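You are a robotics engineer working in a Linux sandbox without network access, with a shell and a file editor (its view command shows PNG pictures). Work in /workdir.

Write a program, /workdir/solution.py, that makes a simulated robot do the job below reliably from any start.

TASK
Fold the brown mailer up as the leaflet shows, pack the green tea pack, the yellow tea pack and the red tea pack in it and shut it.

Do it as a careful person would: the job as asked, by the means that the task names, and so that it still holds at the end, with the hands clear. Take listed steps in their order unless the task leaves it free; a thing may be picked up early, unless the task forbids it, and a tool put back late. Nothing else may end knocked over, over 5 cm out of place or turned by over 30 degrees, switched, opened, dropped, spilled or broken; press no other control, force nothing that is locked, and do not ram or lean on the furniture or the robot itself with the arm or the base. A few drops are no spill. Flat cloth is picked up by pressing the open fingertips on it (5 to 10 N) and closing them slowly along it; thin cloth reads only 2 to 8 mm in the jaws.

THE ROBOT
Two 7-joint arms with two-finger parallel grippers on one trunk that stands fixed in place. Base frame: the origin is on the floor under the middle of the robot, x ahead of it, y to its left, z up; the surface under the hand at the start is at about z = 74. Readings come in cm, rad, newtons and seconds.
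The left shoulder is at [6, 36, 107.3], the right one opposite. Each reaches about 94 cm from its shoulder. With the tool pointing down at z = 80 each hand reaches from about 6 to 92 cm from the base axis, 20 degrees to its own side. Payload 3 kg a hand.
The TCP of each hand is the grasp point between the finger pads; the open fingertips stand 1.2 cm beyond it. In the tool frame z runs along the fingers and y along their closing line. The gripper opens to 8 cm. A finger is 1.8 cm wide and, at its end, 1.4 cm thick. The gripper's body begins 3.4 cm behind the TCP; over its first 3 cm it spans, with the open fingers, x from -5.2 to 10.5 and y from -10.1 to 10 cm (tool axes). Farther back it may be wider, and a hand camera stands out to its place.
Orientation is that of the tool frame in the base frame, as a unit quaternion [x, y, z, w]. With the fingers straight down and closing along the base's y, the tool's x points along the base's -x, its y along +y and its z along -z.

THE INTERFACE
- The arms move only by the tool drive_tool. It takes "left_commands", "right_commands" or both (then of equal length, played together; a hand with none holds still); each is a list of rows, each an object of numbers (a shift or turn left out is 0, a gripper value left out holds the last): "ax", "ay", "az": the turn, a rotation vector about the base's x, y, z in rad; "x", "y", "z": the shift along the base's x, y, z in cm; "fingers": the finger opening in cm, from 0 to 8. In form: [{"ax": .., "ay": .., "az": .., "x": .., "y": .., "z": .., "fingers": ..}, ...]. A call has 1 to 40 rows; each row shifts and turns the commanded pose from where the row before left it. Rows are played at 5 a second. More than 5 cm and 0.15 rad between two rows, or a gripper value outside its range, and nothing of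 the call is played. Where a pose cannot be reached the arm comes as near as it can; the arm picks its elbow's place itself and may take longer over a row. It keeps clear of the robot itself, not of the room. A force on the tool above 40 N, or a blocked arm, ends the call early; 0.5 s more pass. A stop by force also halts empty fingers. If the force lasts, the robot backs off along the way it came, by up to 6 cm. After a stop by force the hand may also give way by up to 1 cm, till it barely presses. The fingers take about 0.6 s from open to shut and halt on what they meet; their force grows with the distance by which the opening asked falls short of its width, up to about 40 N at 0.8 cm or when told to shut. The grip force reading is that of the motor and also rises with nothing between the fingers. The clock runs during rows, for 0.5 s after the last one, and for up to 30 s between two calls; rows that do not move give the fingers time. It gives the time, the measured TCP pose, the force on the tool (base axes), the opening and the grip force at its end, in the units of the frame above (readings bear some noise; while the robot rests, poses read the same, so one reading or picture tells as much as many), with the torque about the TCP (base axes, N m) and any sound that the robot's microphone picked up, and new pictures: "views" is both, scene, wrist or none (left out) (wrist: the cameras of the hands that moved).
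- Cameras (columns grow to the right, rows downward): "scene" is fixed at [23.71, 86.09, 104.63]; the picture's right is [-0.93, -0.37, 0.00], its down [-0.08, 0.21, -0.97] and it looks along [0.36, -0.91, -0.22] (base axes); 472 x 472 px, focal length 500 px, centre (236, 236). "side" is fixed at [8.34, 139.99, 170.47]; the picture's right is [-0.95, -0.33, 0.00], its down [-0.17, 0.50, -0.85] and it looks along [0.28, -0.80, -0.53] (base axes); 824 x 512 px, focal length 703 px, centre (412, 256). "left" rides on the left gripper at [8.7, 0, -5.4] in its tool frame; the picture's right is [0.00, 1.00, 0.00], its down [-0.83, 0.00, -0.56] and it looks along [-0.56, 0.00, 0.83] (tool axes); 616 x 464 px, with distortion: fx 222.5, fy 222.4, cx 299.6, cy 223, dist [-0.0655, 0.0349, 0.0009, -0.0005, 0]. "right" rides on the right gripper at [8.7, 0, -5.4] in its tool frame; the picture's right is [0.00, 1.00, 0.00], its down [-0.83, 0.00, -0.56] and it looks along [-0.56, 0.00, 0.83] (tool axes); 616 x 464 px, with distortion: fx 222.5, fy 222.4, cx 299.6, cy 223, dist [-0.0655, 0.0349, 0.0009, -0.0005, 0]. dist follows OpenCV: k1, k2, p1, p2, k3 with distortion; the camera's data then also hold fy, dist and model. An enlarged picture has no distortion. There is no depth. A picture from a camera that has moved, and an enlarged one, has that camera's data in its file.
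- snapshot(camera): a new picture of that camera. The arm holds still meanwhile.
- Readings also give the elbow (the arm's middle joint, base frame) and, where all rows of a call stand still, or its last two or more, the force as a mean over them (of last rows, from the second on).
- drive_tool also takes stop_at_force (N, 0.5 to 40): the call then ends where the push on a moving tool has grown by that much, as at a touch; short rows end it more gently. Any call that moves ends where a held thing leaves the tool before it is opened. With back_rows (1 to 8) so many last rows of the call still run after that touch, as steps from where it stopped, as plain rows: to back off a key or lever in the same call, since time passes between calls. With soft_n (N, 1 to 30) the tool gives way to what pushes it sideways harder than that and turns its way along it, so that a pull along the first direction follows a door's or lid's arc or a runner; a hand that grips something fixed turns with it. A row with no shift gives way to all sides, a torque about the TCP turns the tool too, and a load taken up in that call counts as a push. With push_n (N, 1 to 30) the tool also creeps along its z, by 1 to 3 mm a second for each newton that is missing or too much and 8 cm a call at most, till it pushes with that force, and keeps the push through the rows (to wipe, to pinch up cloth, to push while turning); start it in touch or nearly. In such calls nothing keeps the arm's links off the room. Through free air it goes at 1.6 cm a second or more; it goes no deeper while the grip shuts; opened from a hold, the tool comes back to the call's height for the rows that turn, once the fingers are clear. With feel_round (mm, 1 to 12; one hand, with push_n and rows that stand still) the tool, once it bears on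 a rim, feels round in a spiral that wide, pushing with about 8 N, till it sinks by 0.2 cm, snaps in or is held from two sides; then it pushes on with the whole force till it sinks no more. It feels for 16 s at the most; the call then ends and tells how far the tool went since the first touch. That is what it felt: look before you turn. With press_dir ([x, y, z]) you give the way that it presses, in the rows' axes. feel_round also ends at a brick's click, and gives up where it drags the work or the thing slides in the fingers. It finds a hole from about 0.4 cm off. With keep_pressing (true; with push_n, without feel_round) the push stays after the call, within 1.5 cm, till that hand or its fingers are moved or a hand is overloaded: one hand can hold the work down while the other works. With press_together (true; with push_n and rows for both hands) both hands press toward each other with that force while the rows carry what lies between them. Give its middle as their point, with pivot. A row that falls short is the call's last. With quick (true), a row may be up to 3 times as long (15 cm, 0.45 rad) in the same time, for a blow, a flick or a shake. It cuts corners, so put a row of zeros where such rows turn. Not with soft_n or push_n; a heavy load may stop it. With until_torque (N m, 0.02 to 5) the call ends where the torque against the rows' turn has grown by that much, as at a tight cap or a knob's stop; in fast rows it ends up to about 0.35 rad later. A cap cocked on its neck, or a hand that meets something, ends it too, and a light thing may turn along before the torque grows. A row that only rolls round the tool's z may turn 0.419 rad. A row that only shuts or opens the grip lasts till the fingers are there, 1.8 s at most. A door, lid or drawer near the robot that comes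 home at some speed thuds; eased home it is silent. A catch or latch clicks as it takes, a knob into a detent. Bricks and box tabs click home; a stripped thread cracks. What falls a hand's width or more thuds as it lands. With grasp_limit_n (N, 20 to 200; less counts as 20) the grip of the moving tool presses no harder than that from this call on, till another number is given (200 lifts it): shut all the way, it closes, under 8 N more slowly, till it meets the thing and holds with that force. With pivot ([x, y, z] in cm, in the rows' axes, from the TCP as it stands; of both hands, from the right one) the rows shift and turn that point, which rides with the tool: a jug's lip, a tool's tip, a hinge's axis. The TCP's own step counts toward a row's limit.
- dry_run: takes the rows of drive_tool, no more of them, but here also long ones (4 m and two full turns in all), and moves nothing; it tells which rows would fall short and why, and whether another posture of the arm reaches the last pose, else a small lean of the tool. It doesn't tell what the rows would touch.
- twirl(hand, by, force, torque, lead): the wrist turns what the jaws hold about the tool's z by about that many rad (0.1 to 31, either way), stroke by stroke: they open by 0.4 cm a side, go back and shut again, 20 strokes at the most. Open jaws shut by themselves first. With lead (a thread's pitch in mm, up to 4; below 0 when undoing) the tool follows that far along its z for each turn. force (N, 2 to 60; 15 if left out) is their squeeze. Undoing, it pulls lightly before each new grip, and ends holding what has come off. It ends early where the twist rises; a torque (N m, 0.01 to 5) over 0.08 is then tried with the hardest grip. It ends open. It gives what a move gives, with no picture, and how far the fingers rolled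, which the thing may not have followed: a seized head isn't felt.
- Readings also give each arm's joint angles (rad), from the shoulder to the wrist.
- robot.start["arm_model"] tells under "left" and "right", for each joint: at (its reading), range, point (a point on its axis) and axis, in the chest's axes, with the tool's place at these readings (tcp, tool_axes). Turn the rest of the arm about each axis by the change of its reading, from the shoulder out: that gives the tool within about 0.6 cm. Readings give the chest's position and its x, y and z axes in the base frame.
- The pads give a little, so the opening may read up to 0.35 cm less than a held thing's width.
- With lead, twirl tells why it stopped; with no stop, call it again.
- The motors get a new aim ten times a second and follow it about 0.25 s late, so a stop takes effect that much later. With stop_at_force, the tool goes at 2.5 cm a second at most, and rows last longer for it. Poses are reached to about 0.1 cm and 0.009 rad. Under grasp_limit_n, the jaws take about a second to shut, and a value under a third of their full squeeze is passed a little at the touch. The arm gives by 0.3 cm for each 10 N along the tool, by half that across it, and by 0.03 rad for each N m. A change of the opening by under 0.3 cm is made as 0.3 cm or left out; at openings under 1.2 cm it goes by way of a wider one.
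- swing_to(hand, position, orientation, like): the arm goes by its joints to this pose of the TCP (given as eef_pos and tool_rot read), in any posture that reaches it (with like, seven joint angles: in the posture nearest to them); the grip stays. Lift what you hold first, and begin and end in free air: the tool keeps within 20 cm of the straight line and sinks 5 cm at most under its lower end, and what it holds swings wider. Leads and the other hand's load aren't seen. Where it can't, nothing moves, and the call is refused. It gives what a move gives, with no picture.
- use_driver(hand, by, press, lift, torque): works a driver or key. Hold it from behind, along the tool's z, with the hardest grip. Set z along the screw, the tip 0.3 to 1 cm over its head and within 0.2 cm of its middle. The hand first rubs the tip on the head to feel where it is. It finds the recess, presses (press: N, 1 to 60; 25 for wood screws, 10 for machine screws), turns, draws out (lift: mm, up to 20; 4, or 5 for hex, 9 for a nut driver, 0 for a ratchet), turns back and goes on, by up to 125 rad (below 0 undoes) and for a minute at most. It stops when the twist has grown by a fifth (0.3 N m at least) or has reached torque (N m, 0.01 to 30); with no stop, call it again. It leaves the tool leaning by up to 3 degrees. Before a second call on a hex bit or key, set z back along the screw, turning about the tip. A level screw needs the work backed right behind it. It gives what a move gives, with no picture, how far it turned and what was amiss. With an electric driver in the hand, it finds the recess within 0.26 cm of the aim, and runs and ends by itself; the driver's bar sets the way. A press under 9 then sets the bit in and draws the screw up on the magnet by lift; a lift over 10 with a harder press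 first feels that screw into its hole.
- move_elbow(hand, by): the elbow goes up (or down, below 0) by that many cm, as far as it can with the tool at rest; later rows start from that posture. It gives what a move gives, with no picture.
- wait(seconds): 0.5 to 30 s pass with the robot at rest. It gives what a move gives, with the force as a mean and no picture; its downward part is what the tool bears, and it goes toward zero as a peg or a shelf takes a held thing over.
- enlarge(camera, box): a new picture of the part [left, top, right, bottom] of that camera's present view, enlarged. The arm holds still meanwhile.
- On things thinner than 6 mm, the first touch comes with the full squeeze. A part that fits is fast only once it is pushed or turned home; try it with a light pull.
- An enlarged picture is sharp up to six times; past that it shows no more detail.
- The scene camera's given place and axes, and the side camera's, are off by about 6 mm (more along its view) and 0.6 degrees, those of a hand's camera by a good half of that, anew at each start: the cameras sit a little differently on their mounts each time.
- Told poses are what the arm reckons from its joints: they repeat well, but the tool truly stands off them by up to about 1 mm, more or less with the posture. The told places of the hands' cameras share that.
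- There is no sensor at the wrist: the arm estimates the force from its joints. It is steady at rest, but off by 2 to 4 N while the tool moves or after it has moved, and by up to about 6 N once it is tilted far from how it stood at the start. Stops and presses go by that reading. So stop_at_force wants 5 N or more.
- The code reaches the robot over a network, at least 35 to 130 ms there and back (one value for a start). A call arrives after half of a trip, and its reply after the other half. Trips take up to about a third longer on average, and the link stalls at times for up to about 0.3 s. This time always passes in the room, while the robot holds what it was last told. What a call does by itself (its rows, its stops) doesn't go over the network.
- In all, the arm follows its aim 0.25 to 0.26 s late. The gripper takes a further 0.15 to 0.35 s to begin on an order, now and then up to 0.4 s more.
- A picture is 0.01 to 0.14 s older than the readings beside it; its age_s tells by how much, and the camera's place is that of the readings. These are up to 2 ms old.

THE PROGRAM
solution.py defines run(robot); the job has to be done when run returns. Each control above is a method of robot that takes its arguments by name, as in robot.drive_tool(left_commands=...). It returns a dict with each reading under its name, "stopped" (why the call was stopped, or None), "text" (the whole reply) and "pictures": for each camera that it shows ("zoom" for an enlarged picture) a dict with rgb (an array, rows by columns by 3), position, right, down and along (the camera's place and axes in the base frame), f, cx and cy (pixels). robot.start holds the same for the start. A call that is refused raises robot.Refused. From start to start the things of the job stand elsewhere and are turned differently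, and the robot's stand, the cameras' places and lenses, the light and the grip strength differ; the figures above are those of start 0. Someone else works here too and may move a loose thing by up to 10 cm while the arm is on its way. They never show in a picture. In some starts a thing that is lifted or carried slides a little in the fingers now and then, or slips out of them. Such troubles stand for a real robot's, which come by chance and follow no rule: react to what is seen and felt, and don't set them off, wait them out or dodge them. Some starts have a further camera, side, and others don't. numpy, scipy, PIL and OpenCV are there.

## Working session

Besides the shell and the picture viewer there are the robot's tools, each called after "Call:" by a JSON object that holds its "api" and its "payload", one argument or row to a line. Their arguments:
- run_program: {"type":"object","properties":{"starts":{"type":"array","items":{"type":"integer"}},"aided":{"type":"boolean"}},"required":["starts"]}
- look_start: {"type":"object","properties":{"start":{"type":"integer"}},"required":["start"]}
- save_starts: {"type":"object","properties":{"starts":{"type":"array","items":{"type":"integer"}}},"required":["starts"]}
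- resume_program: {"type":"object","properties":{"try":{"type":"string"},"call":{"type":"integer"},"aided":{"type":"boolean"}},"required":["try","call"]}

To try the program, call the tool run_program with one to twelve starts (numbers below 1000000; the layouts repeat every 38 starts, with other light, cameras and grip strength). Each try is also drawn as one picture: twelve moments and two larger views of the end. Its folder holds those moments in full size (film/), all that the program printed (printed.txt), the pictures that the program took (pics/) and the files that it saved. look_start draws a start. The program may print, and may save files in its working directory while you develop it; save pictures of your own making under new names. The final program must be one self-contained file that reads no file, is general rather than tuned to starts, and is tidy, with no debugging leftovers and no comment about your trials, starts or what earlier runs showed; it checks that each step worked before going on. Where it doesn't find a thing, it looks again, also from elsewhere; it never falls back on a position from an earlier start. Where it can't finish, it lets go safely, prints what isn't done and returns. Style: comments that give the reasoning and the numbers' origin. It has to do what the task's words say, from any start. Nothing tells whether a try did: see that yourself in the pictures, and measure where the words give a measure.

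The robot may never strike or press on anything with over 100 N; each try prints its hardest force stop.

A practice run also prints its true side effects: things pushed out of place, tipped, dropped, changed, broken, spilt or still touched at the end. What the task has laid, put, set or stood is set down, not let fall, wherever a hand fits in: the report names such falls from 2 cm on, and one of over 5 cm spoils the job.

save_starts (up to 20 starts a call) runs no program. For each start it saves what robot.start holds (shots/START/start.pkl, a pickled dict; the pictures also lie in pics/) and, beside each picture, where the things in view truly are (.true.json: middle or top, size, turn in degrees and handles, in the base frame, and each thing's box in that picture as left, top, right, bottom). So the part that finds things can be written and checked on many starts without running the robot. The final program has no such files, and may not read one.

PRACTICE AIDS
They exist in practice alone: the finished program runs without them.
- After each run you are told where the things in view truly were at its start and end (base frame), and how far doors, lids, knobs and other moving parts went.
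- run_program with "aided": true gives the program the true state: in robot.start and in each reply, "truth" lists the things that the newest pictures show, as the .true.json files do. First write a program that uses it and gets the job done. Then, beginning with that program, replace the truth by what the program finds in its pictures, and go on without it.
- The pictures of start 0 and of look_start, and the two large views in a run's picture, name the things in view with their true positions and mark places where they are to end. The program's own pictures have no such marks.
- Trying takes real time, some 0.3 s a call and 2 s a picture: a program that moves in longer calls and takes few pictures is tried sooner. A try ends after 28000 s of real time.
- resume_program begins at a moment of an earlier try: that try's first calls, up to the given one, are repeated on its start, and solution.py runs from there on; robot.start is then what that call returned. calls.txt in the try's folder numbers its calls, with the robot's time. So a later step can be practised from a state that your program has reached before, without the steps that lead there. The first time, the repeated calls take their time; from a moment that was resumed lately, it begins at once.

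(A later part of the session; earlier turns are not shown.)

```bash
cd /workdir && cat p1.py p2.py
```

```text
"""Fold the mailer from its flat blank, pack the three tea packs in it and shut it.

The hand cameras find everything by laying a jointed model of the mailer on the
outline of its colour. The work then goes: packs out of the way, blank slid to where
both arms reach it, ears, front and back wall, side walls with their tabs, packs,
wings, tuck and lid. A crease keeps about 58 % of the angle it was held at, so
whatever has to stand by itself is overbent first.

Lengths are in cm, angles in degrees and forces in N.
"""
from collections import Counter
from contextlib import suppress
from itertools import product

import cv2
import numpy as np
from scipy.ndimage import map_coordinates
from scipy.optimize import brentq, least_squares
from scipy.spatial.transform import Rotation as Rot

HANDS = ('left', 'right')
TABLE = 74.0
EX, EY, EZ = np.eye(3)

# The gripper. Where the robot's description has no figure, it is read off the pictures.
TIP = np.array([0, 0, 1.2])     # middle of the fingertips in the tool frame
FINGER = 1.35                   # thickness of a fingertip
PALM = 4.6                      # from the fingertips to the gripper's body
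NEAREST, REACH = 35, 77         # level distances from the shoulder that suit the fingers straight down

# The mailer, measured on top views of the blank. Its frame has the origin under the
# middle of the floor, X along the long side and Y toward the lid.
HALF = 0.15                     # half the card's thickness
SIDE_X, WALL_Y = 9.83, 5.91     # creases round the floor
EAR_X, EAR_LENGTH = 9.48, 5.47  # the ears' creases, and from there to their ends
SIDE_LENGTH = 12.07             # outer wall, top strip and inner wall lying flat
WING_X = 8.72                   # the wings' creases
LID_LENGTH, TUCK_LENGTH = 11.44, 5.16
LID_HINGE = np.array([0, WALL_Y, 5.94])             # with the back wall upright
BLANK_MIDDLE, BLANK_RADIUS = (0, 4.9, 0), 24.4      # the circle round the flat blank

PACKS = ('green', 'yellow', 'red')
PACK_SIZE = (4.0, 7.6, 3.0)


class Trouble(Exception):
    """A step did not work out; the text says how."""


# ---------------------------------------------------------------- geometry

def vec(*v):
    return np.array(v, float)


def unit(v):
    return np.asarray(v, float) / np.linalg.norm(v)


def sind(a):
    return np.sin(np.radians(a))


def cosd(a):
    return np.cos(np.radians(a))


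def wrap(a):
    return (a + 180) % 360 - 180


def turn(axis, angle):
    return Rot.from_rotvec(unit(axis) * np.radians(angle))


def steps(a, b, size):
    return np.linspace(a, b, 1 + max(1, int(np.ceil(abs(b - a) / size))))


def path(*stops, size=3):
    """Tuples on the straight legs between these, without the first."""
    stops = np.array(stops, float)
    return [a + (b - a) * t for a, b in zip(stops, stops[1:])
            for t in steps(0, 1, size / max(1e-3, abs(b - a).max()))[1:]]


def to_segment(p, a, b):
    """Distance, seen from above, of a point from the segment a-b."""
    p, d = np.subtract(p[:2], a[:2]), np.subtract(b[:2], a[:2])
    return np.linalg.norm(p - d * np.clip(p @ d / max(d @ d, 1e-9), 0, 1))


def tool(camera, lean=0, toward=None):
    """Fingers down with the hand's camera on this side; then the wrist leans that way, or toward."""
    x = unit(camera)
    upright = Rot.from_matrix(np.c_[x, np.cross(x, EZ), -EZ])
    return turn(np.cross(EZ, camera if toward is None else toward), lean) * upright


def hand_at(side):
    """The hand that works on the mailer's right (+1) or left (-1) side."""
    return 'right' if side > 0 else 'left'


def other(hand):
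    return 'right' if hand == 'left' else 'left'


class Frame:
    def __init__(self, origin, rotation):
        self.p, self.R = np.asarray(origin, float), rotation

    @staticmethod
    def flat(x, y, yaw):
        return Frame((x, y, TABLE), turn(EZ, yaw))

    @property
    def yaw(self):
        x = self.R.apply(EX)
        return np.degrees(np.arctan2(x[1], x[0]))

    def __call__(self, points):
        return self.p + self.R.apply(points)

    def local(self, points):
        return self.R.inv().apply(points - self.p)

    def about(self, point, axis, angle):
        R = self.R * turn(axis, angle)
        return Frame(self(point) - R.apply(point), R)

    def at(self, point, R, tool_point=TIP, opening=None):
        """The waypoint that brings a point of the tool to a point of this frame."""
        R = self.R * R
        return self(point) - R.apply(tool_point), R, opening


ORIGIN = Frame((0, 0, 0), Rot.identity())


def wall_frame(F, sy, angle):
    """The front (-1) or back (+1) wall raised from flat."""
    return F.about((0, sy * WALL_Y, HALF), sy * EX, angle)


def mailer(angles):
    """The mailer's panels, each a frame and the corners of a convex slab in it.

    A crease that is not in angles lies flat.
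    """
    panels = []

    def add(F, outline, sx=1, sy=1):
        panels.append((F, vec(*[(sx * x, sy * y, z) for x, y in outline for z in (0, 2 * HALF)])))

    def both(half):
        return half + [(-x, y) for x, y in half]

    def fold(F, crease, side, x):
        return F.about((side * x, 0, HALF), -side * EY, angles.get(crease, 0))

    walls = {sy: wall_frame(ORIGIN, sy, angles.get(('wall', sy), 0)) for sy in (-1, 1)}
    lid = walls[1].about((0, 11.7, HALF), EX, angles.get('lid', 0))
    tuck = lid.about((0, 23.14, HALF), EX, angles.get('tuck', 0))
    add(ORIGIN, both([(SIDE_X, -WALL_Y), (SIDE_X, WALL_Y)]))
    add(lid, both([(WING_X, 11.7), (WING_X, 23.14)]))
    add(tuck, both([(8.2, 23.14), (8.15, 26.5), (7.75, 27.45), (7.1, 28.05), (6, 28.3)]))
    for s in (-1, 1):
        add(walls[s], both([(EAR_X, WALL_Y), (EAR_X, 11.7)]), 1, s)
        for sy in (-1, 1):
            add(fold(walls[sy], ('ear', s, sy), s, EAR_X),
                [(EAR_X, 6.15), (14.95, 6.15), (14.95, 9.9), (12.5, 11.3), (EAR_X, 11.45)], s, sy)
        add(fold(lid, ('wing', s), s, WING_X),
            [(WING_X, 12), (10.2, 12.6), (11.2, 13.4), (12.4, 15), (13.5, 16.8), (13.5, 20.8), (WING_X, 22.5)], s)
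        F = ORIGIN
        for name, x0, y0, x1, y1 in (('outer', SIDE_X, 6, 15.63, 6), ('top', 15.63, 5.55, 16.31, 5.55),
                                     ('inner', 16.31, 5.55, 21.95, 5.3)):
            F = fold(F, (name, s), s, x0)
            add(F, [(x0, -y0), (x0, y0), (x1, -y1), (x1, y1)], s)
    return panels


def block(size):
    """A pack as a model of one slab; its sizes take the place of the angles."""
    return [(ORIGIN, vec(*product((-0.5, 0.5), (-0.5, 0.5), (0, 1))) * [size[k] for k in 'xyz'])]


# ---------------------------------------------------------------- moving

def home(hand):
    """Where a hand waits and turns its wrist: clear of the other, its camera on the whole table."""
    side = 1 if hand == 'left' else -1
    return vec(49, 31 * side, TABLE + 33), tool(vec(-cosd(30), side * sind(30), 0), -12), 8


# Joint angles of either arm at home, worked out from the arm's model: the elbow straight up,
# 19 cm outward and 19 cm inward.
ELBOW_UP = (0.06, -0.23, 0.08, 2.29, -0.06, 1.27, -0.36)
ELBOW_OUT = (-1.6, 0.74, 1.97, 2.24, -0.66, 1.52, 0.17)
ELBOW_IN = (-1.21, -0.7, 1.17, 2.26, 0.51, 1.41, -0.86)


def raised(waypoint, by):
    return (waypoint[0] + by * EZ, *waypoint[1:])


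class Arms:
    """Both arms, driven by waypoints (place, rotation, opening); None keeps what is there."""

    def __init__(self, robot):
        self.robot, self.reading = robot, robot.start
        chest, axes = vec(*robot.start['chest position']), vec(*robot.start['chest axes'])
        model = robot.start['arm_model']
        self.shoulder = {h: chest + vec(*model[h]['point'][0]) @ axes for h in HANDS}
        self.wrist_range = {h: np.degrees(model[h]['range'][6]) for h in HANDS}
        self.aim = {h: self.pose(h) for h in HANDS}
        self.clicks = 0

    def call(self, name, **arguments):
        try:
            reply = getattr(self.robot, name)(**arguments)
        except self.robot.Refused as refusal:
            raise Trouble(f'{name} was refused: {refusal}')
        if 'left_eef_pos' in reply:
            self.reading = reply
            self.clicks += sum(line.count('click') for line in reply['text'].split('\n') if line.startswith('heard'))
        return reply

    def pose(self, hand):
        return vec(*self.reading[hand + '_eef_pos']), Rot.from_quat(self.reading[hand + '_tool_rot'])

    def opening(self, hand):
        return self.reading[hand + '_opening']

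    def reach(self, hand, p):
        return np.linalg.norm(np.subtract(p[:2], self.shoulder[hand][:2]))

    def wait(self, seconds):
        self.call('wait', seconds=seconds)

    def rows(self, ways, step, swing):
        """The rows that take the hands through their waypoints in step, and where they end."""
        rows, now = {h: [] for h in ways}, {h: self.aim[h] for h in ways}
        for i in range(max(map(len, ways.values()))):
            legs = {}
            for h, way in ways.items():
                p, R, opening = (*way[min(i, len(way) - 1)], None)[:3]
                p, R = now[h][0] if p is None else p, now[h][1] if R is None else R
                legs[h] = (p - now[h][0], (R * now[h][1].inv()).as_rotvec(), opening)
                now[h] = (p, R)
            n = max(1, *(int(np.ceil(max(np.linalg.norm(d) / step, np.linalg.norm(r) / swing) - 1e-6))
                         for d, r, _ in legs.values()))
            for h, (d, r, opening) in legs.items():
                row = dict(zip(('x', 'y', 'z', 'ax', 'ay', 'az'), map(float, np.r_[d, r] / n)))
                if opening is not None:
                    row['fingers'] = float(opening)
                rows[h] += [row] * n
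        return rows, now

    def go(self, ways, step=3.0, swing=0.13, rest=1, feel=False, **options):
        """Drive {hand: waypoint or list of them} at step cm and swing rad a row.

        A stop is trouble, unless the move is meant to feel for something: then it gives False.
        """
        rows, end = self.rows({h: w if isinstance(w, list) else [w] for h, w in ways.items()}, step, swing)
        rows = {h + '_commands': r + [{'x': 0.0}] * rest for h, r in rows.items()}
        for i in range(0, len(next(iter(rows.values()))), 40):
            reply = self.call('drive_tool', **{k: r[i:i + 40] for k, r in rows.items()}, **options)
            why = reply['stopped'] or ('out of reach' in reply['text'] and 'a pose was out of reach')
            if why:
                # After a stop the robot counts on from the measured poses of both hands.
                self.aim = {h: self.pose(h) for h in HANDS}
                if feel and reply['stopped']:
                    return False
                raise Trouble(why)
        self.aim.update(end)
        for h in ways:      # a wrist at its stop falls short without a word
            if (self.pose(h)[1] * end[h][1].inv()).magnitude() > 0.12:
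                raise Trouble(f'the {h} wrist cannot turn as it should')
        return True

    def resync(self, hand):
        """In free air, count on from where the hand is: under a heavy load the robot lets its aim creep."""
        if np.linalg.norm(self.pose(hand)[0] - self.aim[hand][0]) > 0.25:
            self.aim[hand] = self.pose(hand)[0], self.aim[hand][1]

    def grip(self, hand, opening):
        # Only ever with the arm still: jaws that close on yielding card in a move read as a lost load.
        rows = [{'fingers': float(opening)}] * 5
        if self.call('drive_tool', **{hand + '_commands': rows})['stopped']:
            self.aim = {h: self.pose(h) for h in HANDS}
            raise Trouble(self.reading['stopped'])

    def holds_card(self, hand):
        return 0.12 < self.opening(hand) < 0.9      # empty jaws read 0, one ply of card 0.26

    def pinch(self, hand, what):
        self.grip(hand, 0)
        if not self.holds_card(hand):
            raise Trouble(f'the {hand} hand has not got the {what}')

    def lift(self, hands, height):
        ways = {h: (vec(*self.aim[h][0][:2], TABLE + height), None)
                for h in hands if self.aim[h][0][2] < TABLE + height - 0.1}
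        if ways:
            self.go(ways)

    def winding(self, hand, p, R):
        """How the tool gets from its aim to this pose with the last joint staying in its range.

        Gives the tilt, the twist about the fingers and that joint's angle in the end. The joint
        has to make up for the shoulder's turn too, and counts the other way in the left arm.
        """
        p0, R0 = self.aim[hand]
        z0, z1 = R0.apply(EZ), R.apply(EZ)
        axis = np.cross(z0, z1)
        tilt = Rot.from_rotvec(axis / max(np.linalg.norm(axis), 1e-9) * np.arctan2(np.linalg.norm(axis), z0 @ z1))
        twist = np.degrees(((tilt * R0).inv() * R).as_rotvec()[2])
        sense = 1 if hand == 'left' else -1
        joint = np.degrees(self.reading[hand + '_joint angles'][6]) \
            - sense * (twist + self.bearing(hand, p) - self.bearing(hand, p0))
        turns = np.round((joint - self.wrist_range[hand].mean()) / 360)
        return tilt, twist + sense * 360 * turns, joint - 360 * turns

    def bearing(self, hand, p):
        d = p - self.shoulder[hand]
        return np.degrees(np.arctan2(d[1], d[0]))

    def wrist_room(self, hand, way):
        """How far the last joint stays from its stops along these waypoints."""
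        joint = np.unwrap([self.winding(hand, *w[:2])[2] for w in way], period=360)
        low, high = self.wrist_range[hand]
        return min(joint.min() - low, high - joint.max())

    def flight(self, hand, waypoint):
        """Waypoints of a straight move through free air, the wrist turning the way it can."""
        p, R, opening = waypoint
        p0, R0 = self.aim[hand]
        tilt, twist, _ = self.winding(hand, p, R)
        return [(p0 + (p - p0) * t, Rot.from_rotvec(tilt.as_rotvec() * t) * R0 * turn(EZ, twist * t), opening)
                for t in steps(0, 1, 1 / 6)[1:]]

    def reachable(self, ways):
        """The robot's own verdict on going from home through these waypoints, both hands at once."""
        rows, _ = self.rows({h: self.flight(h, (home(h)[0], way[0][1], None)) + [raised(way[0], 8)] + way
                             for h, way in ways.items()}, 100, 3)
        return 'fall short' not in self.call('dry_run', **{h + '_commands': r for h, r in rows.items()})['text']

    def fly(self, ways):
        self.go({h: self.flight(h, w) for h, w in ways.items()}, step=4.8, swing=0.148, rest=2)
        for h in ways:
            self.resync(h)

    def settle(self, hand, posture=ELBOW_UP):
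        """At home, put the arm into a known posture; the elbow wanders as the rows add up."""
        if abs(np.subtract(self.reading[hand + '_joint angles'], posture)).max() > 0.12:
            p, R, _ = home(hand)
            self.call('swing_to', hand=hand, position=p.tolist(), orientation=R.as_quat().tolist(), like=list(posture))
            self.aim[hand] = p, R
```

```bash
cd /workdir && cat p3.py p4.py
```

```text
# ---------------------------------------------------------------- seeing

class Camera:
    """What is learnt about a hand camera: the bare table's tone, and how it sits off its told place."""

    def __init__(self):
        self.table_tone = None
        self.mount = np.zeros(6)


class View:
    """One picture of a hand camera, freed of its distortion."""

    def __init__(self, picture, camera, hand_frame, opening):
        self.camera = camera
        self.p = vec(*picture['position'])
        self.axes = np.c_[picture['right'], picture['down'], picture['along']]
        self.f = vec(picture['f'], picture['fy'])
        self.c = vec(picture['cx'], picture['cy']) - 0.5    # counted from the first pixel's middle
        lens = vec((self.f[0], 0, self.c[0]), (0, self.f[1], self.c[1]), (0, 0, 1)), vec(*picture['dist'])
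        rgb = cv2.GaussianBlur(cv2.undistort(picture['rgb'], *lens).astype('f4'), (0, 0), 0.8)
        # Ratios of the channels tell the colour whatever the light; the 4 tames the grain in the dark.
        r, g, b = np.moveaxis(np.log(rgb + 4), 2, 0)
        self.tone = np.dstack([r - b, r - g, g])
        self.masks = {}
        # The picture's lower part shows the gripper itself, here as boxes a little too large.
        own = [vec(*product((-6, 2.4), (-11, 11), (-3.5, -8)))]
        own += [vec(*[(x * wide, s * (opening / 2 + y), z) for x in (-1, 1)
                      for wide, back, z in ((1.2, 1.8, 1.5), (1.6, 3.3, -3.4)) for y in (-0.3, back)])
                for s in (-1, 1)]
        self.free = cv2.erode(cv2.undistort(np.ones(r.shape, 'u1'), *lens), np.ones((5, 5)), borderValue=0)
        self.free[self.render(hand_frame, [(ORIGIN, corners) for corners in own]) > 0] = 0

    def inside(self, points, mount=None):
        """Points of the base frame in the camera's own."""
        mount = self.camera.mount if mount is None else mount
        return ((points - self.p) @ self.axes - mount[:3]) @ Rot.from_rotvec(mount[3:]).as_matrix()

    def project(self, points, mount=None):
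        q = self.inside(points, mount)
        return q[..., :2] / np.maximum(q[..., 2:], 0.5) * self.f + self.c

    def sample(self, image, pixels, unseen=0.0):
        """The image at these pixels; unseen where they are off the picture or on the gripper."""
        u, v = np.moveaxis(np.rint(pixels).astype(int), -1, 0)
        seen = (u >= 0) & (u < image.shape[1]) & (v >= 0) & (v < image.shape[0])
        u, v = u * seen, v * seen
        return np.where(seen & (self.free[v, u] > 0), image[v, u], unseen)

    def learn_table_tone(self):
        """Most of the middle of the table is bare, and nothing on it is both as bright and as grey."""
        pixels = self.project(ground(np.arange(52, 76), np.arange(-50, 51))).reshape(-1, 2)
        tone = np.stack([self.sample(self.tone[..., i], pixels, np.nan) for i in range(3)], 1)
        tone = tone[tone[:, 2] > np.nanpercentile(tone[:, 2], 80) - 0.3]
        self.camera.table_tone = np.median(tone[tone[:, 0] < np.percentile(tone[:, 0], 25) + 0.1], 0)

    def mask(self, colour):
        """1 where the picture has this colour, with soft edges.

        Against the table, log(red/blue) and log(red/green) are 0.30 and 0.14 on the card (up to
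        twice that inside the box), 1.2 and 0.16 on yellow, 0.8 and 0.8 on red, -0.25 and -0.55
        on green. The limits lie about half way, so that edges stay where they are.
        """
        if colour not in self.masks:
            a, b, light = np.moveaxis(self.tone - self.camera.table_tone, 2, 0)
            found = {'table': (a > -0.1) & (a < 0.16) & (abs(b) < 0.08) & (abs(light + 0.1) < 0.45),
                     'brown': (a > 0.16) & (a < 0.8) & (b > 0.05) & (b > 0.25 * a) & (b < 0.4),
                     'yellow': (a > 0.6) & (b < 0.25 * a),
                     'red': (b > 0.38) & (b > 0.65 * a),
                     'green': (b < -0.25) & (b < 1.2 * a)}[colour]
            found = cv2.medianBlur(found.astype('u1'), 3) * self.free
            if colour in PACKS:     # one convex patch, with the print on it filled in
                joined = cv2.morphologyEx(found, cv2.MORPH_CLOSE, np.ones((5, 5)))
                patches = cv2.findContours(joined, cv2.RETR_EXTERNAL, cv2.CHAIN_APPROX_SIMPLE)[0]
                found = np.zeros_like(found)
                for patch in sorted(patches, key=cv2.contourArea)[-1:]:
                    if cv2.contourArea(patch) > 30:
                        cv2.fillConvexPoly(found, cv2.convexHull(patch), 1)
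            self.masks[colour] = cv2.GaussianBlur(found.astype('f4'), (0, 0), 0.8)
        return self.masks[colour]

    def hull(self, F, panel):
        """A slab's corners that bound its picture, in order, and their pixels; cut off 1 cm from the lens."""
        G, corners = panel
        depth = self.inside(F(G(corners)))[:, 2] - 1
        i, j = np.nonzero((depth > 0)[:, None] & (depth <= 0))
        cut = corners[i] + (corners[j] - corners[i]) * (depth[i] / (depth[i] - depth[j]))[:, None]
        corners = np.r_[corners[depth > 0], cut]
        if not len(corners):
            return corners, corners[:, :2]
        pixels = self.project(F(G(corners)))
        order = cv2.convexHull(pixels.astype('f4'), returnPoints=False)[:, 0]
        return corners[order], pixels[order]

    def render(self, F, panels):
        image = np.zeros(self.tone.shape[:2], 'u1')
        for panel in panels:
            pixels = self.hull(F, panel)[1]
            if len(pixels):
                cv2.fillConvexPoly(image, np.rint(pixels * 16).astype('i4'), 1, shift=4)
        return image

    def edges(self, F, panels, colour, reach):
        """Points on the model's outline, and where within reach of each the colour really ends.

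        Gives for those that found an edge: their panel, their place in it, the edge's pixel and
        the outward normal in cm a pixel; then the number of points that were in sight.
        """
        index, points, normals = [], [], []
        for k, panel in enumerate(panels):
            corners, pixels = self.hull(F, panel)
            for a, b, d in zip(corners, np.roll(corners, -1, 0), np.roll(pixels, -1, 0) - pixels):
                if np.linalg.norm(d) > 3:
                    for t in steps(0, 1, 0.4 / np.linalg.norm(b - a))[1:-1]:
                        index.append(k)
                        points.append(a + (b - a) * t)
                        normals.append(unit((d[1], -d[0])))
        index, points, normals = np.array(index, int), np.reshape(points, (-1, 3)), np.reshape(normals, (-1, 2))
        placed = place(F, panels, index, points)
        pixels, scale = self.project(placed), self.f[0] / self.inside(placed)[:, 2:]
        # Not on the outline are edges with more of the model beyond them, and the slits between panels.
        model = self.render(F, panels)
        keep = np.all([self.sample(model, pixels + normals * np.maximum(d * scale, 2), 1) == 0
                       for d in (0.2, 0.5, 0.8)] + [self.sample(self.free, pixels - 4 * normals) > 0], 0)
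        index, points, pixels, normals, scale = (x[keep] for x in (index, points, pixels, normals, scale))
        offsets = np.linspace(-reach, reach, 41)
        line = pixels[:, None] + offsets[:, None] * (normals * scale)[:, None]
        level = map_coordinates(self.mask(colour), [line[..., 1], line[..., 0]], order=1, mode='nearest') - 0.5
        ends = (level[:, :-1] > 0) & (level[:, 1:] <= 0)
        rows, k = np.arange(len(index)), np.where(ends, abs(offsets[:-1]), np.inf).argmin(1)
        share = level[rows, k] / np.maximum(level[rows, k] - level[rows, k + 1], 1e-6)
        edge = line[rows, k] + share[:, None] * (line[rows, k + 1] - line[rows, k])
        return (*(x[ends[rows, k]] for x in (index, points, edge, normals / scale)), len(index))


def ground(xs, ys, height=0):
    """A grid of points on the table."""
    return np.stack(np.broadcast_arrays(vec(*xs)[:, None], vec(*ys), TABLE + height), -1)


def place(F, panels, index, points):
    """Points given in the frames of their panels, in the base frame."""
    R, p = vec(*[G.R.as_matrix() for G, _ in panels]), vec(*[G.p for G, _ in panels])
    return (np.einsum('nij,nj->ni', R[index], points) + p[index]) @ F.R.as_matrix().T + F.p


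def candidates(views, panels, colour, xs, ys, yaws):
    """Poses on a grid at which most of the model falls on its colour: the best of some turns, best first."""
    points = np.vstack([G(share * V + (1 - share) * V.mean(0))[::2] for G, V in panels for share in (0.85, 0.4)])
    grid = ground(xs, ys).reshape(-1, 1, 3)

    def cover(yaw):
        seen = [v.sample(v.mask(colour), v.project(grid + turn(EZ, yaw).apply(points)), np.nan) for v in views]
        return np.nan_to_num(np.fmax.reduce(seen), nan=0.7).mean(1)

    score = vec(*map(cover, yaws))
    best = score.max(1)
    peaks = [i for i in np.argsort(-best) if best[i] >= max(best[i - 1], best[(i + 1) % len(best)])]
    return [Frame.flat(*grid[score[i].argmax(), 0, :2], yaws[i]) for i in peaks[:5]]


def fit(views, model, angles, colour, F, loose=(), cameras=()):
    """Slide and turn a model on the table till its outline lies on the colour's edges.

    The loose angles and the mounts of the cameras are fitted along. Gives the frame, the
    angles and the share of the outline that was found within 0.25 cm.
    """
    first = np.r_[F.p[:2], F.yaw, [angles.get(k, 0) for k in loose], [m for c in cameras for m in c.mount]]
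    # What keeps values in place that the pictures say little about: an edge point is good to
    # 0.1 cm, a mount to 0.3 cm and 0.006 rad by the robot's description.
    spread = np.r_[3, 3, 10, [10] * len(loose), ([0.3] * 3 + [0.006] * 3) * len(cameras)]
    expected = np.r_[first[:3 + len(loose)], np.zeros(6 * len(cameras))]
    rigid = model(angles)

    def unpack(x):
        bent = {**angles, **dict(zip(loose, x[3:]))}
        mounts = dict(zip(cameras, x[3 + len(loose):].reshape(-1, 6)))
        return Frame.flat(*x[:3]), bent, model(bent) if loose else rigid, mounts

    def misses(x, edges):
        G, _, panels, mounts = unpack(x)
        return np.concatenate([((v.project(place(G, panels, index, points), mounts.get(v.camera)) - edge) * normals).sum(1)
                               for v, (index, points, edge, normals, _) in zip(views, edges)])

    x = first
    for reach in (2.0, 1.2, 0.6, 0.5):
        F, _, panels, _ = unpack(x)
        edges = [v.edges(F, panels, colour, reach) for v in views]
        x = least_squares(lambda x: np.r_[misses(x, edges), 0.1 * (x - expected) / spread], x,
                          loss='cauchy', f_scale=reach / 4, x_scale=spread, max_nfev=12).x
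        F, angles_now, _, mounts = unpack(x)
        for camera, mount in mounts.items():
            camera.mount = mount
    return F, angles_now, (abs(misses(x, edges)) < 0.25).sum() / max(20, sum(e[-1] for e in edges))


class Job(Arms):
    """The arms together with what their cameras have found out."""

    def __init__(self, robot):
        super().__init__(robot)
        self.cameras = {h: Camera() for h in HANDS}
        self.F = None           # the mailer's frame
        self.angles = {}        # its creases
        self.packs = {}         # colour: (frame, sizes)
        self.table = None       # near edge, leaflet's foot, right edge, left edge
        self.packed = []        # the colours that are in the mailer
        self.load = None        # the hand that carries a pack, and the way it has come
        self.views = []         # the newest pictures of the whole mailer
        self.tried = Counter()  # how often each way of taking hold has been chosen

    def view(self, hand):
        picture = self.call('snapshot', camera=hand)['pictures'][hand]
        view = View(picture, self.cameras[hand], Frame(*self.pose(hand)), self.opening(hand))
        if view.camera.table_tone is None:
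            view.learn_table_tone()
        return view

    def ceiling(self):
        """The TCP's height at which the fingers pass over the mailer as it stands."""
        return 4 + max(6, *(G(V)[:, 2].max() for G, V in mailer(self.angles)))

    def park(self, hands=HANDS):
        hands = [h for h in hands if np.linalg.norm(self.aim[h][0] - home(h)[0]) > 0.5
                 or (self.aim[h][1] * home(h)[1].inv()).magnitude() > 0.05]
        if hands:
            self.lift(hands, self.ceiling())
            # Hands that are near each other part before they turn, and one that stood aside comes last.
            inner = [h for h in hands if abs(self.aim[h][0][1]) < abs(home(h)[0][1])] or hands
            self.go({h: (self.aim[h][0] + 0.6 * (home(h)[0] - self.aim[h][0]), None) for h in inner}, step=4.8)
            self.fly({h: home(h) for h in hands})
            for h in hands:
                self.settle(h)

    def hover(self, ways):
        """Bring the hands over these waypoints; wrists that have far to turn do so at home."""
        tops = {h: raised(w, max(0, TABLE + self.ceiling() - w[0][2])) for h, w in ways.items()}
        turning = [h for h in ways if abs(self.winding(h, *tops[h][:2])[1]) > 25]
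        self.lift(ways, self.ceiling())
        if turning:
            self.park(turning)
            self.fly({h: (home(h)[0], *tops[h][1:]) for h in turning})
        self.fly(tops)

    def approach(self, ways):
        """Go to waypoints by the mailer, making sure on the way that nobody has moved it."""
        self.hover(ways)
        self.confirm(ways)
        self.go(ways)
        self.confirm(ways)

    def confirm(self, hands):
        views = [self.view(h) for h in hands]
        model = [v.render(self.F, mailer(self.angles)) * v.free > 0 for v in views]
        found = sum((v.mask(c) > 0.5)[m].sum() for v, m in zip(views, model) for c in ('brown', *PACKS))
        self.share = found / max(1, sum(m.sum() for m in model))
        if self.share < 0.8:
            raise Trouble('the mailer is not where it was')

    def locate(self, views, loose=(), cameras=()):
        """Find the mailer where it was, or else anywhere on the middle of the table."""
        tries = [fit(views, mailer, self.angles, 'brown', self.F, loose)] if self.F else []
        if not tries or tries[0][2] < 0.6:
            starts = candidates(views, mailer(self.angles), 'brown',
                                np.arange(34, 82, 2), np.arange(-30, 31, 2), np.arange(0, 360, 5))
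            tries += [fit(views, mailer, self.angles, 'brown', F, loose) for F in starts]
        F, angles, self.share = max(tries, key=lambda t: t[2])
        if cameras:
            F, angles, self.share = fit(views, mailer, angles, 'brown', F, loose, cameras)
        if self.share < 0.45:
            raise Trouble('the mailer is not to be seen as it should be')
        self.F, self.angles = F, angles

    def measure(self, crease, choices):
        """Take for a crease the angle that explains the newest pictures best."""
        def wrong(angle):
            panels = mailer({**self.angles, crease: angle})
            return sum((abs(v.render(self.F, panels) - v.mask('brown')) * v.free).sum() for v in self.views)

        self.angles[crease] = min(choices, key=wrong)
        return self.angles[crease]

    def look(self, sprung=(), cameras=()):
        """Take the hands home and find the mailer from there, with the creases that have sprung back."""
        self.park()
        self.views = [self.view(h) for h in HANDS]
        for crease in sprung:
            self.measure(crease, range(0, 95, 5))
        self.locate(self.views, sprung, cameras)

    def face(self):
        """New pictures of the standing mailer, whose lid the fingers hide from home."""
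        self.park()
        outward = {'left': vec(-sind(25), cosd(25), 0), 'right': vec(-sind(25), -cosd(25), 0)}
        self.fly({h: (vec(54, 0, TABLE + 33) + 27 * d, tool(d, 25), 8) for h, d in outward.items()})
        self.views = [self.view(h) for h in HANDS]
        self.fly({h: home(h) for h in HANDS})

    def survey(self):
        """Find the mailer and the table, and how the cameras really sit.

        Their told places would put the blank off by half a centimetre. That error turns with the
        hand, so pictures of the blank from three sides give it away.
        """
        self.F, cameras = None, list(self.cameras.values())
        self.look(cameras=cameras)
        views, middle = list(self.views), self.F(BLANK_MIDDLE)
        middle = vec(np.clip(middle[0], 48, 60), np.clip(middle[1], -8, 8), TABLE)
        for bearing, height in ((100, 24), (55, 30)):
            outward = {'left': vec(cosd(bearing), sind(bearing), 0), 'right': vec(cosd(bearing), -sind(bearing), 0)}
            self.fly({h: (middle + 19 * d + height * EZ, tool(d), 8) for h, d in outward.items()})
            views += [self.view(h) for h in HANDS]
        self.locate(views, cameras=cameras)
        if self.share < 0.75:
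            raise Trouble('the pictures of the blank do not agree')
        self.find_table()

    def find_table(self):
        xs, ys = np.arange(22, 112), np.arange(-80, 81)
        grid = ground(xs, ys)
        bare, brown = (np.max([v.sample(v.mask(c), v.project(grid)) for v in self.views], 0) > 0.5
                       for c in ('table', 'brown'))
        near = np.argmax(bare[:, abs(ys) < 50].mean(1) > 0.3)
        across = bare[near + 3:near + 45].mean(0) > 0.3
        right, left = (s * min(abs(ys[(s * ys > 45) & ~across]), default=80) for s in (-1, 1))
        # The leaflet's paper looks like the table, but its lowest drawings are brown. They are seen
        # about 3 cm behind its foot.
        blank = np.max([v.sample(cv2.dilate(v.render(self.F, mailer(self.angles)), np.ones((7, 7))), v.project(grid))
                        for v in self.views], 0) > 0
        drawings = cv2.erode((brown & ~blank).astype('u1'), np.ones((3, 3)))[:, abs(ys) < 35].any(1)
        far = min(xs[drawings & (xs > xs[near] + 30)] - 4, default=None)
        if far is None:
            raise Trouble('the leaflet is not to be seen')
        self.table = (xs[near], far, right, left)

    def find_pack(self, colour, views, lying=None):
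        """Fit a pack on the table, on whichever face it lies."""
        view = max(views, key=lambda v: v.mask(colour).sum())
        rows, columns = np.nonzero(view.mask(colour) > 0.5)
        if not len(rows):
            raise Trouble(f'the {colour} pack is not to be seen')
        ray = view.axes @ np.r_[(vec(columns.mean(), rows.mean()) - view.c) / view.f, 1]
        x, y, _ = view.p + ray * (TABLE + 1.5 - view.p[2]) / ray[2]
        wide, long, high = PACK_SIZE
        tries = []
        for sizes in [lying] if lying else [dict(zip('xyz', s)) for s in (PACK_SIZE, (high, long, wide), (wide, high, long))]:
            for yaw in (0, 45, 90, 135):
                tries.append(fit([view], block, sizes, colour, Frame.flat(x, y, yaw)))
        F, sizes, self.share = max(tries, key=lambda t: t[2] + 0.1 * (t[1]['z'] == high))
        if self.share < 0.6:
            raise Trouble(f'the {colour} pack is not to be seen clearly')
        self.packs[colour] = F, sizes
        return F
```

```bash
cd /workdir && cat p5.py
```

```text
# ---------------------------------------------------------------- packs

def pack_grip(job, hand, F, sizes):
    """Jaws across a pack's narrow side, the fingertips 1.45 cm down it."""
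    p = F((0, 0, sizes['z'] - 1.45 + TIP[2]))
    R = max((F.R * tool(s * EY) for s in (-1, 1)),
            key=lambda R: min(40, job.wrist_room(hand, [(p, R)])) - abs(job.winding(hand, p, R)[1]) / 10)
    # Outside the upright reach the wrist leans toward it.
    lean = np.interp(job.reach(hand, p), (NEAREST - 8, NEAREST, REACH - 1, REACH + 10), (-16, 0, 0, 28))
    return p, turn(np.cross(p - job.shoulder[hand], EZ), lean) * R, sizes['x'] + 1.5


def take_pack(job, colour):
    """Pick a pack up from the table; gives the hand and where that took hold."""
    F, sizes = job.packs[colour]
    hand = min(HANDS, key=lambda h: job.reach(h, F.p))
    for _ in range(4):
        # Look from close above, and again if the pack was not quite where the hand was going.
        above = raised(pack_grip(job, hand, F, sizes), 6)
        job.fly({hand: raised(above, 6)})
        job.go({hand: above})
        before, F = F, job.find_pack(colour, [job.view(hand)], sizes)
        if np.linalg.norm(F.p - before.p) < 1 and abs(wrap(2 * (F.yaw - before.yaw))) < 20:
            break
    grip = pack_grip(job, hand, F, sizes)
    job.go({hand: raised(grip, 2.5)})
    job.go({hand: grip}, step=1, stop_at_force=15)
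    job.grip(hand, 0)
    if abs(job.opening(hand) - sizes['x']) > 0.5:
        job.grip(hand, 8)
        raise Trouble(f'the {hand} hand has not got the {colour} pack')
    job.load = (hand, [grip[:2]])
    return hand, grip[:2]


def carry(job, way, step=3.0):
    """Move the pack in hand, keeping its trail for a way back."""
    hand, trail = job.load
    trail += [w[:2] for w in way]
    job.go({hand: way}, step=step)
    if job.opening(hand) < 2:
        raise Trouble('the pack has slipped out of the fingers')


def lower(job, hand, waypoint):
    """Let the pack down till it stands; it may have slid in the fingers. Gives how high up that was."""
    job.go({hand: raised(waypoint, 1.5)}, step=1)
    job.go({hand: raised(waypoint, -0.3)}, step=0.15, feel=True, stop_at_force=7)
    return job.pose(hand)[0][2] - waypoint[0][2]


def release(job, hand):
    job.grip(hand, job.opening(hand) + 0.65)
    job.load = None
    job.go({hand: raised(job.aim[hand], 2.7)}, step=1)


def in_the_way(job, p):
    """Whether a pack there would be met by the blank as it slides and turns, or by the fingers later."""
    G = work_frame(job)
    X, Y, _ = G.local(p)
    swept = min(to_segment(p, a, b) for a, b in ((job.F(BLANK_MIDDLE), turning_place(job)),
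                                                 (turning_place(job), G(BLANK_MIDDLE))))
    return swept < BLANK_RADIUS + 6 or (abs(X) < 36.5 and -8 < Y < 7) or (abs(X) < 18 and Y < 0) \
        or not NEAREST < min(job.reach(h, p) for h in HANDS) < REACH - 1


def set_aside(job, colour):
    """Put a pack on the nearest free place that is out of the way and within easy reach."""
    near, _, right, left = job.table
    here = job.packs[colour][0].p
    others = [F.p for c, (F, _) in job.packs.items() if c != colour]
    places = sorted(ground(np.arange(near + 8, 80), np.arange(right + 7, left - 6)).reshape(-1, 3),
                    key=lambda p: np.linalg.norm(p - here))
    there = next((p for p in places if p[1] * here[1] > 0 and all(np.linalg.norm(p - o) > 10.5 for o in others)
                  and not any(in_the_way(job, p + 1.5 * d) for d in (EX, -EX, EY, -EY))), None)
    if there is None:
        raise Trouble(f'there is no room to put the {colour} pack aside')
    hand, grip = take_pack(job, colour)
    down = (grip[0] + there - here, grip[1])
    # As low as it can go, so that a pack that slips does not tumble.
    height = 4.5 if any(to_segment(o, here, there) < 10 for o in others) else 1.5
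    carry(job, [raised(grip, height), raised(down, height)])
    lower(job, hand, down)
    release(job, hand)


def in_box(F, X, z, Y=0):
    return F.at((X, Y, z), tool(-EY))


def put_in(job, colour):
    """Pack from the left to the right.

    The fingers and the side wall leave room for packs only up to 4.2 cm from the middle, so the
    first two are shifted left to make way for the third.
    """
    order = len(job.packed)
    hand, grip = take_pack(job, colour)
    F, side = job.F, 1 if hand == 'right' else -1
    tips = grip[0][2] - TABLE - TIP[2] + 2 * HALF      # the fingertips' height with the pack on the floor
    carry(job, [raised(grip, 4.5)])
    # Low over the table and in front of the lid's wing, then up beside the wall and over it.
    carry(job, job.flight(hand, in_box(F, 27 * side, tips + 4.2, 2.5)))
    job.confirm([other(hand)])
    X = (-4.1, 1.8, 4.15)[order]
    carry(job, [in_box(F, 17 * side, tips + 4.2), in_box(F, 15 * side, tips + 7.4), in_box(F, X, tips + 7.4)])
    high = lower(job, hand, in_box(F, X, tips))
    if high > 1.3:
        raise Trouble(f'something in the mailer is in the way of the {colour} pack')
    if order == 1:
        job.go({hand: [in_box(F, X, tips + high + 0.3), in_box(F, 0, tips + high + 0.3)]}, step=0.4)
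        job.go({hand: in_box(F, 0, tips + high)}, step=0.2)
    release(job, hand)
    if order == 1:
        job.grip(hand, 0)
        job.go({hand: [in_box(F, 3.9, 4.5), in_box(F, 3.9, 1.9)]}, step=1.5)
        job.go({hand: in_box(F, 1.8, 1.9)}, step=0.25)
        job.go({hand: in_box(F, 2.5, 1.9)})


def is_packed(job, colour):
    """Whether the pack's colour is seen inside the mailer's walls."""
    room = [(ORIGIN, vec(*product((-9, 9), (-5.8, 5.8), (0.3, 4.5))))]
    seen = [(v.mask(colour) * v.render(job.F, room)).sum() for v in job.views]
    return sum(seen) > max(30, 0.8 * sum(v.mask(colour).sum() for v in job.views))


# ---------------------------------------------------------------- the flat blank

EARS = ((1, -1), (1, 1), (-1, 1), (-1, -1))


def work_frame(job):
    """Where both arms reach all of the mailer: its front toward the robot, turned 15 degrees so that
    the wrists pass each other, the box well on the table and the flat lid short of the leaflet."""
    near, far, _, _ = job.table
    return Frame.flat(min(max(51, near + 6.5), far - 30), 0, -105)


def turning_place(job):
    """Where the blank's middle is while it turns: little of it over the table's edge, none at the leaflet."""
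    near, far, _, _ = job.table
    return vec(min(max(55, near + 14), far - BLANK_RADIUS - 1), -1, TABLE)


class Flap:
    """Waypoints for the back of a finger at the free edge of a flap that lies flat."""

    def __init__(self, F, crease, side, length, camera=-1, opening=0):
        self.F, self.crease, self.out = F, vec(*crease, 0), side * EX
        self.length, self.camera, self.opening = length, camera * EY, opening

    def at(self, r, z, lean=-2):
        """The fingertip's outer edge r from the crease and z over the table, the wrist leaning outward."""
        edge = (self.opening / 2 + FINGER) * np.sign(tool(self.camera).apply(EY) @ -self.out)
        return self.F.at(self.crease + r * self.out + z * EZ, tool(self.camera, lean, self.out),
                         TIP + edge * EY, self.opening)

    def under(self, angle, r, lean, crease=(0, HALF)):
        """That edge against the underside of the flap as it stands at this angle."""
        return self.at(crease[0] + r * cosd(angle) + HALF * sind(angle),
                       crease[1] + r * sind(angle) - HALF * cosd(angle), lean)

    def ready(self):
        return self.at(self.length + 0.7, 1)

    def raise_edge(self, job, hand, height):
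        """No finger gets under flat card, but one that presses on its cut edge takes it up by friction."""
        job.go({hand: self.at(self.length + 0.7, -0.1)}, step=0.12, rest=2)
        self.crease[2] += job.pose(hand)[0][2] - self.at(0, 0)[0][2] - 0.03    # the table as this arm feels it
        job.go({hand: [self.at(self.length + 0.7, 0.1), self.at(self.length + 0.6, 0)]})
        job.go({hand: self.at(self.length - 0.25, 0)}, step=0.12)
        # 0.25 cm inside the edge's arc presses with about 4 N; a little more as the crease begins to resist.
        job.go({hand: [self.at(np.sqrt(self.length ** 2 - z * z) - 0.25 - 0.08 * min(z, 3), z)
                       for z in steps(0, height, 0.4)[1:]]})


def room_for(job, hand, way):
    """The least margin, in cm or the like, to the arm's reach, its wrist's stops and the leaflet."""
    far = job.table[1]
    # The leaflet leans back, so only the fingers count in full.
    outermost = max(max(w[0][0] + 6, w[0][0] + 11 * w[1].apply(EX)[0] - 2, w[0][0] + 10 * abs(w[1].apply(EY)[0]))
                    for w in way)
    return min(min(REACH + 2 - job.reach(hand, w[0]) for w in way), job.wrist_room(hand, way) / 4 - 1,
               min(job.reach(hand, w[0]) - 30 for w in way), far + 2 - outermost)


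def plan_ear(job, ears):
    """The ear to fold, with the hand for it and the other's hold on the blank, that leaves most room."""
    plans = []
    for (sx, sy), hand, camera, X, hold_camera in product(ears, HANDS, (-1, 1), (11.6, 16), (-1, 1)):
        flap = Flap(job.F, (sx * EAR_X, sy * 8.3), sx, EAR_LENGTH, camera)
        way = [flap.ready(), flap.under(158, 4.3, 10)]
        hold = job.F.at((-sx * X, 0, 0.02), tool(hold_camera * EY), TIP, 8)
        # Seen from above, each hand has to keep about 14 cm off the line of the other arm.
        apart = min(min(to_segment(w[0], job.shoulder[other(hand)], hold[0]),
                        to_segment(hold[0], job.shoulder[hand], w[0])) for w in way)
        crossed = (hold[0] - way[1][0])[1] * (1 if hand == 'left' else -1) > 6
        room = min(room_for(job, hand, way), room_for(job, other(hand), [hold]), apart - 14, 4) - 10 * crossed
        key = (sx, sy, hand, camera)    # what has not worked once makes way for the next best
        plans.append((room - 0.1 * (camera + hold_camera) - 0.02 * X - 1.5 * job.tried[key], key, flap, way, hold))
    for _, key, flap, way, hold in sorted(plans, key=lambda plan: -plan[0])[:16]:
        if job.reachable({key[2]: way, other(key[2]): [hold]}):
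            job.tried[key] += 1
            return key[:2], key[2], flap, hold
    raise Trouble('no hand can get at an ear')


def fold_ear(job, ears):
    """Bend one of these ears over to 158 degrees, from which it springs back to stand upright."""
    ear, hand, flap, hold = plan_ear(job, ears)
    holder = other(hand)
    job.approach({holder: raised(hold, 0.9), hand: flap.ready()})
    job.go({holder: hold}, step=0.1, rest=2)    # 0.3 cm into the card: some 10 N
    flap.raise_edge(job, hand, 2.5)
    job.go({hand: [flap.under(a, np.interp(a, (32, 90), (5, 4.3)), np.interp(a, (32, 90), (-2, 10)))
                   for a in steps(32, 158, 6)]})
    job.wait(4)
    job.go({hand: [flap.under(a, 4.3, 10) for a in steps(158, 78, 10)] + [flap.at(2.5, 8, 10)]})
    job.angles['ear', *ear] = 90


def ear_grip(F, ear, lean=0, wall=0, back=0, opening=None, camera=-1):
    """Jaws on a standing ear whose wall is at this angle; the wrist leans toward the wall's free edge."""
    sx, sy = ear
    return wall_frame(F, sy, wall).at((sx * EAR_X, sy * (WALL_Y + 2.6), HALF + 4.1),
                                      tool(camera * EY, lean, sy * EY), (0, 0, 0.3 + back), opening)


def take_ear(job, hand, F, ear, lean=0, wall=0, camera=-1):
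    job.go({hand: ear_grip(F, ear, lean, wall, camera=camera)}, step=1.5)
    job.pinch(hand, 'ear')


def leave_ear(job, hand, F, ear, lean=0, wall=0, camera=-1):
    job.grip(hand, 4)
    job.go({hand: ear_grip(F, ear, lean, wall, back=4, camera=camera)}, step=1.5)


def slide_blank(job, ears):
    """Pull the blank by a standing ear to the turning place, turn it and bring it to the work place.

    If no wrist can go all the way, it goes as far as one can.
    """
    F, G = job.F, work_frame(job)
    rest = wrap(G.yaw - F.yaw)
    plans = []
    for by in [rest] + [rest - np.sign(rest) * 360] * int(abs(rest) > 120):
        stops = [(*F(BLANK_MIDDLE)[:2], F.yaw / 3), (*G(BLANK_MIDDLE)[:2], (F.yaw + by) / 3)]
        if abs(by) > 20:
            stops[1:1] = [(*turning_place(job)[:2], stop[2]) for stop in stops]
        frames = [F] + [Frame(vec(x, y, TABLE) - turn(EZ, 3 * a).apply(BLANK_MIDDLE), turn(EZ, 3 * a))
                        for x, y, a in path(*stops, size=1.5)]
        for ear, hand, camera in product(ears, HANDS, (-1, 1)):
            way = [ear_grip(frame, ear, camera=camera) for frame in frames]
            n = next(n for n in range(len(way), -1, -2) if n < 2 or room_for(job, hand, way[:n]) > 0)
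            if n > 1:
                left = abs(wrap(frames[n - 1].yaw - G.yaw)) + 3 * np.linalg.norm(frames[n - 1].p - G.p)
                plans.append((min(room_for(job, hand, way[:n]), 6) - left - abs(by) / 100 - 8 * job.tried[ear, hand],
                              ear, hand, camera, way[:n], frames[n - 1]))
    if not plans:
        raise Trouble('no hand can slide the blank')
    _, ear, hand, camera, way, end = max(plans, key=lambda plan: plan[0])
    job.tried[ear, hand] += 1
    idle = home(other(hand))[0]
    job.go({other(hand): (idle + 22 * np.sign(idle[1]) * EY, None)}, step=4.8)     # the way may cross the middle
    job.approach({hand: ear_grip(F, ear, back=3.5, opening=5, camera=camera)})
    take_ear(job, hand, F, ear, camera=camera)
    job.go({hand: way}, rest=2)
    job.F = end
    job.tried.clear()
    leave_ear(job, hand, end, ear, camera=camera)


def lay_out(job):
    """The next step toward the blank lying at the work place with its four ears standing; False if none is left."""
    standing = [ear for ear in EARS if job.measure(('ear', *ear), range(0, 125, 5)) > 65]
    job.angles.update({('ear', *ear): 90 for ear in standing})
    job.locate(job.views)
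    for colour in PACKS:
        job.find_pack(colour, job.views)
    G = work_frame(job)
    placed = np.linalg.norm(job.F.p - G.p) < 2 and abs(wrap(job.F.yaw - G.yaw)) < 3
    blocking = [c for c in PACKS if in_the_way(job, job.packs[c][0].p)]
    if blocking:
        set_aside(job, max(blocking, key=lambda c: abs(job.packs[c][0].p[1])))
    elif standing and not placed:
        slide_blank(job, standing)
    elif len(standing) < 4:
        fold_ear(job, [ear for ear in EARS if ear not in standing])
    else:
        return False
    return True
```

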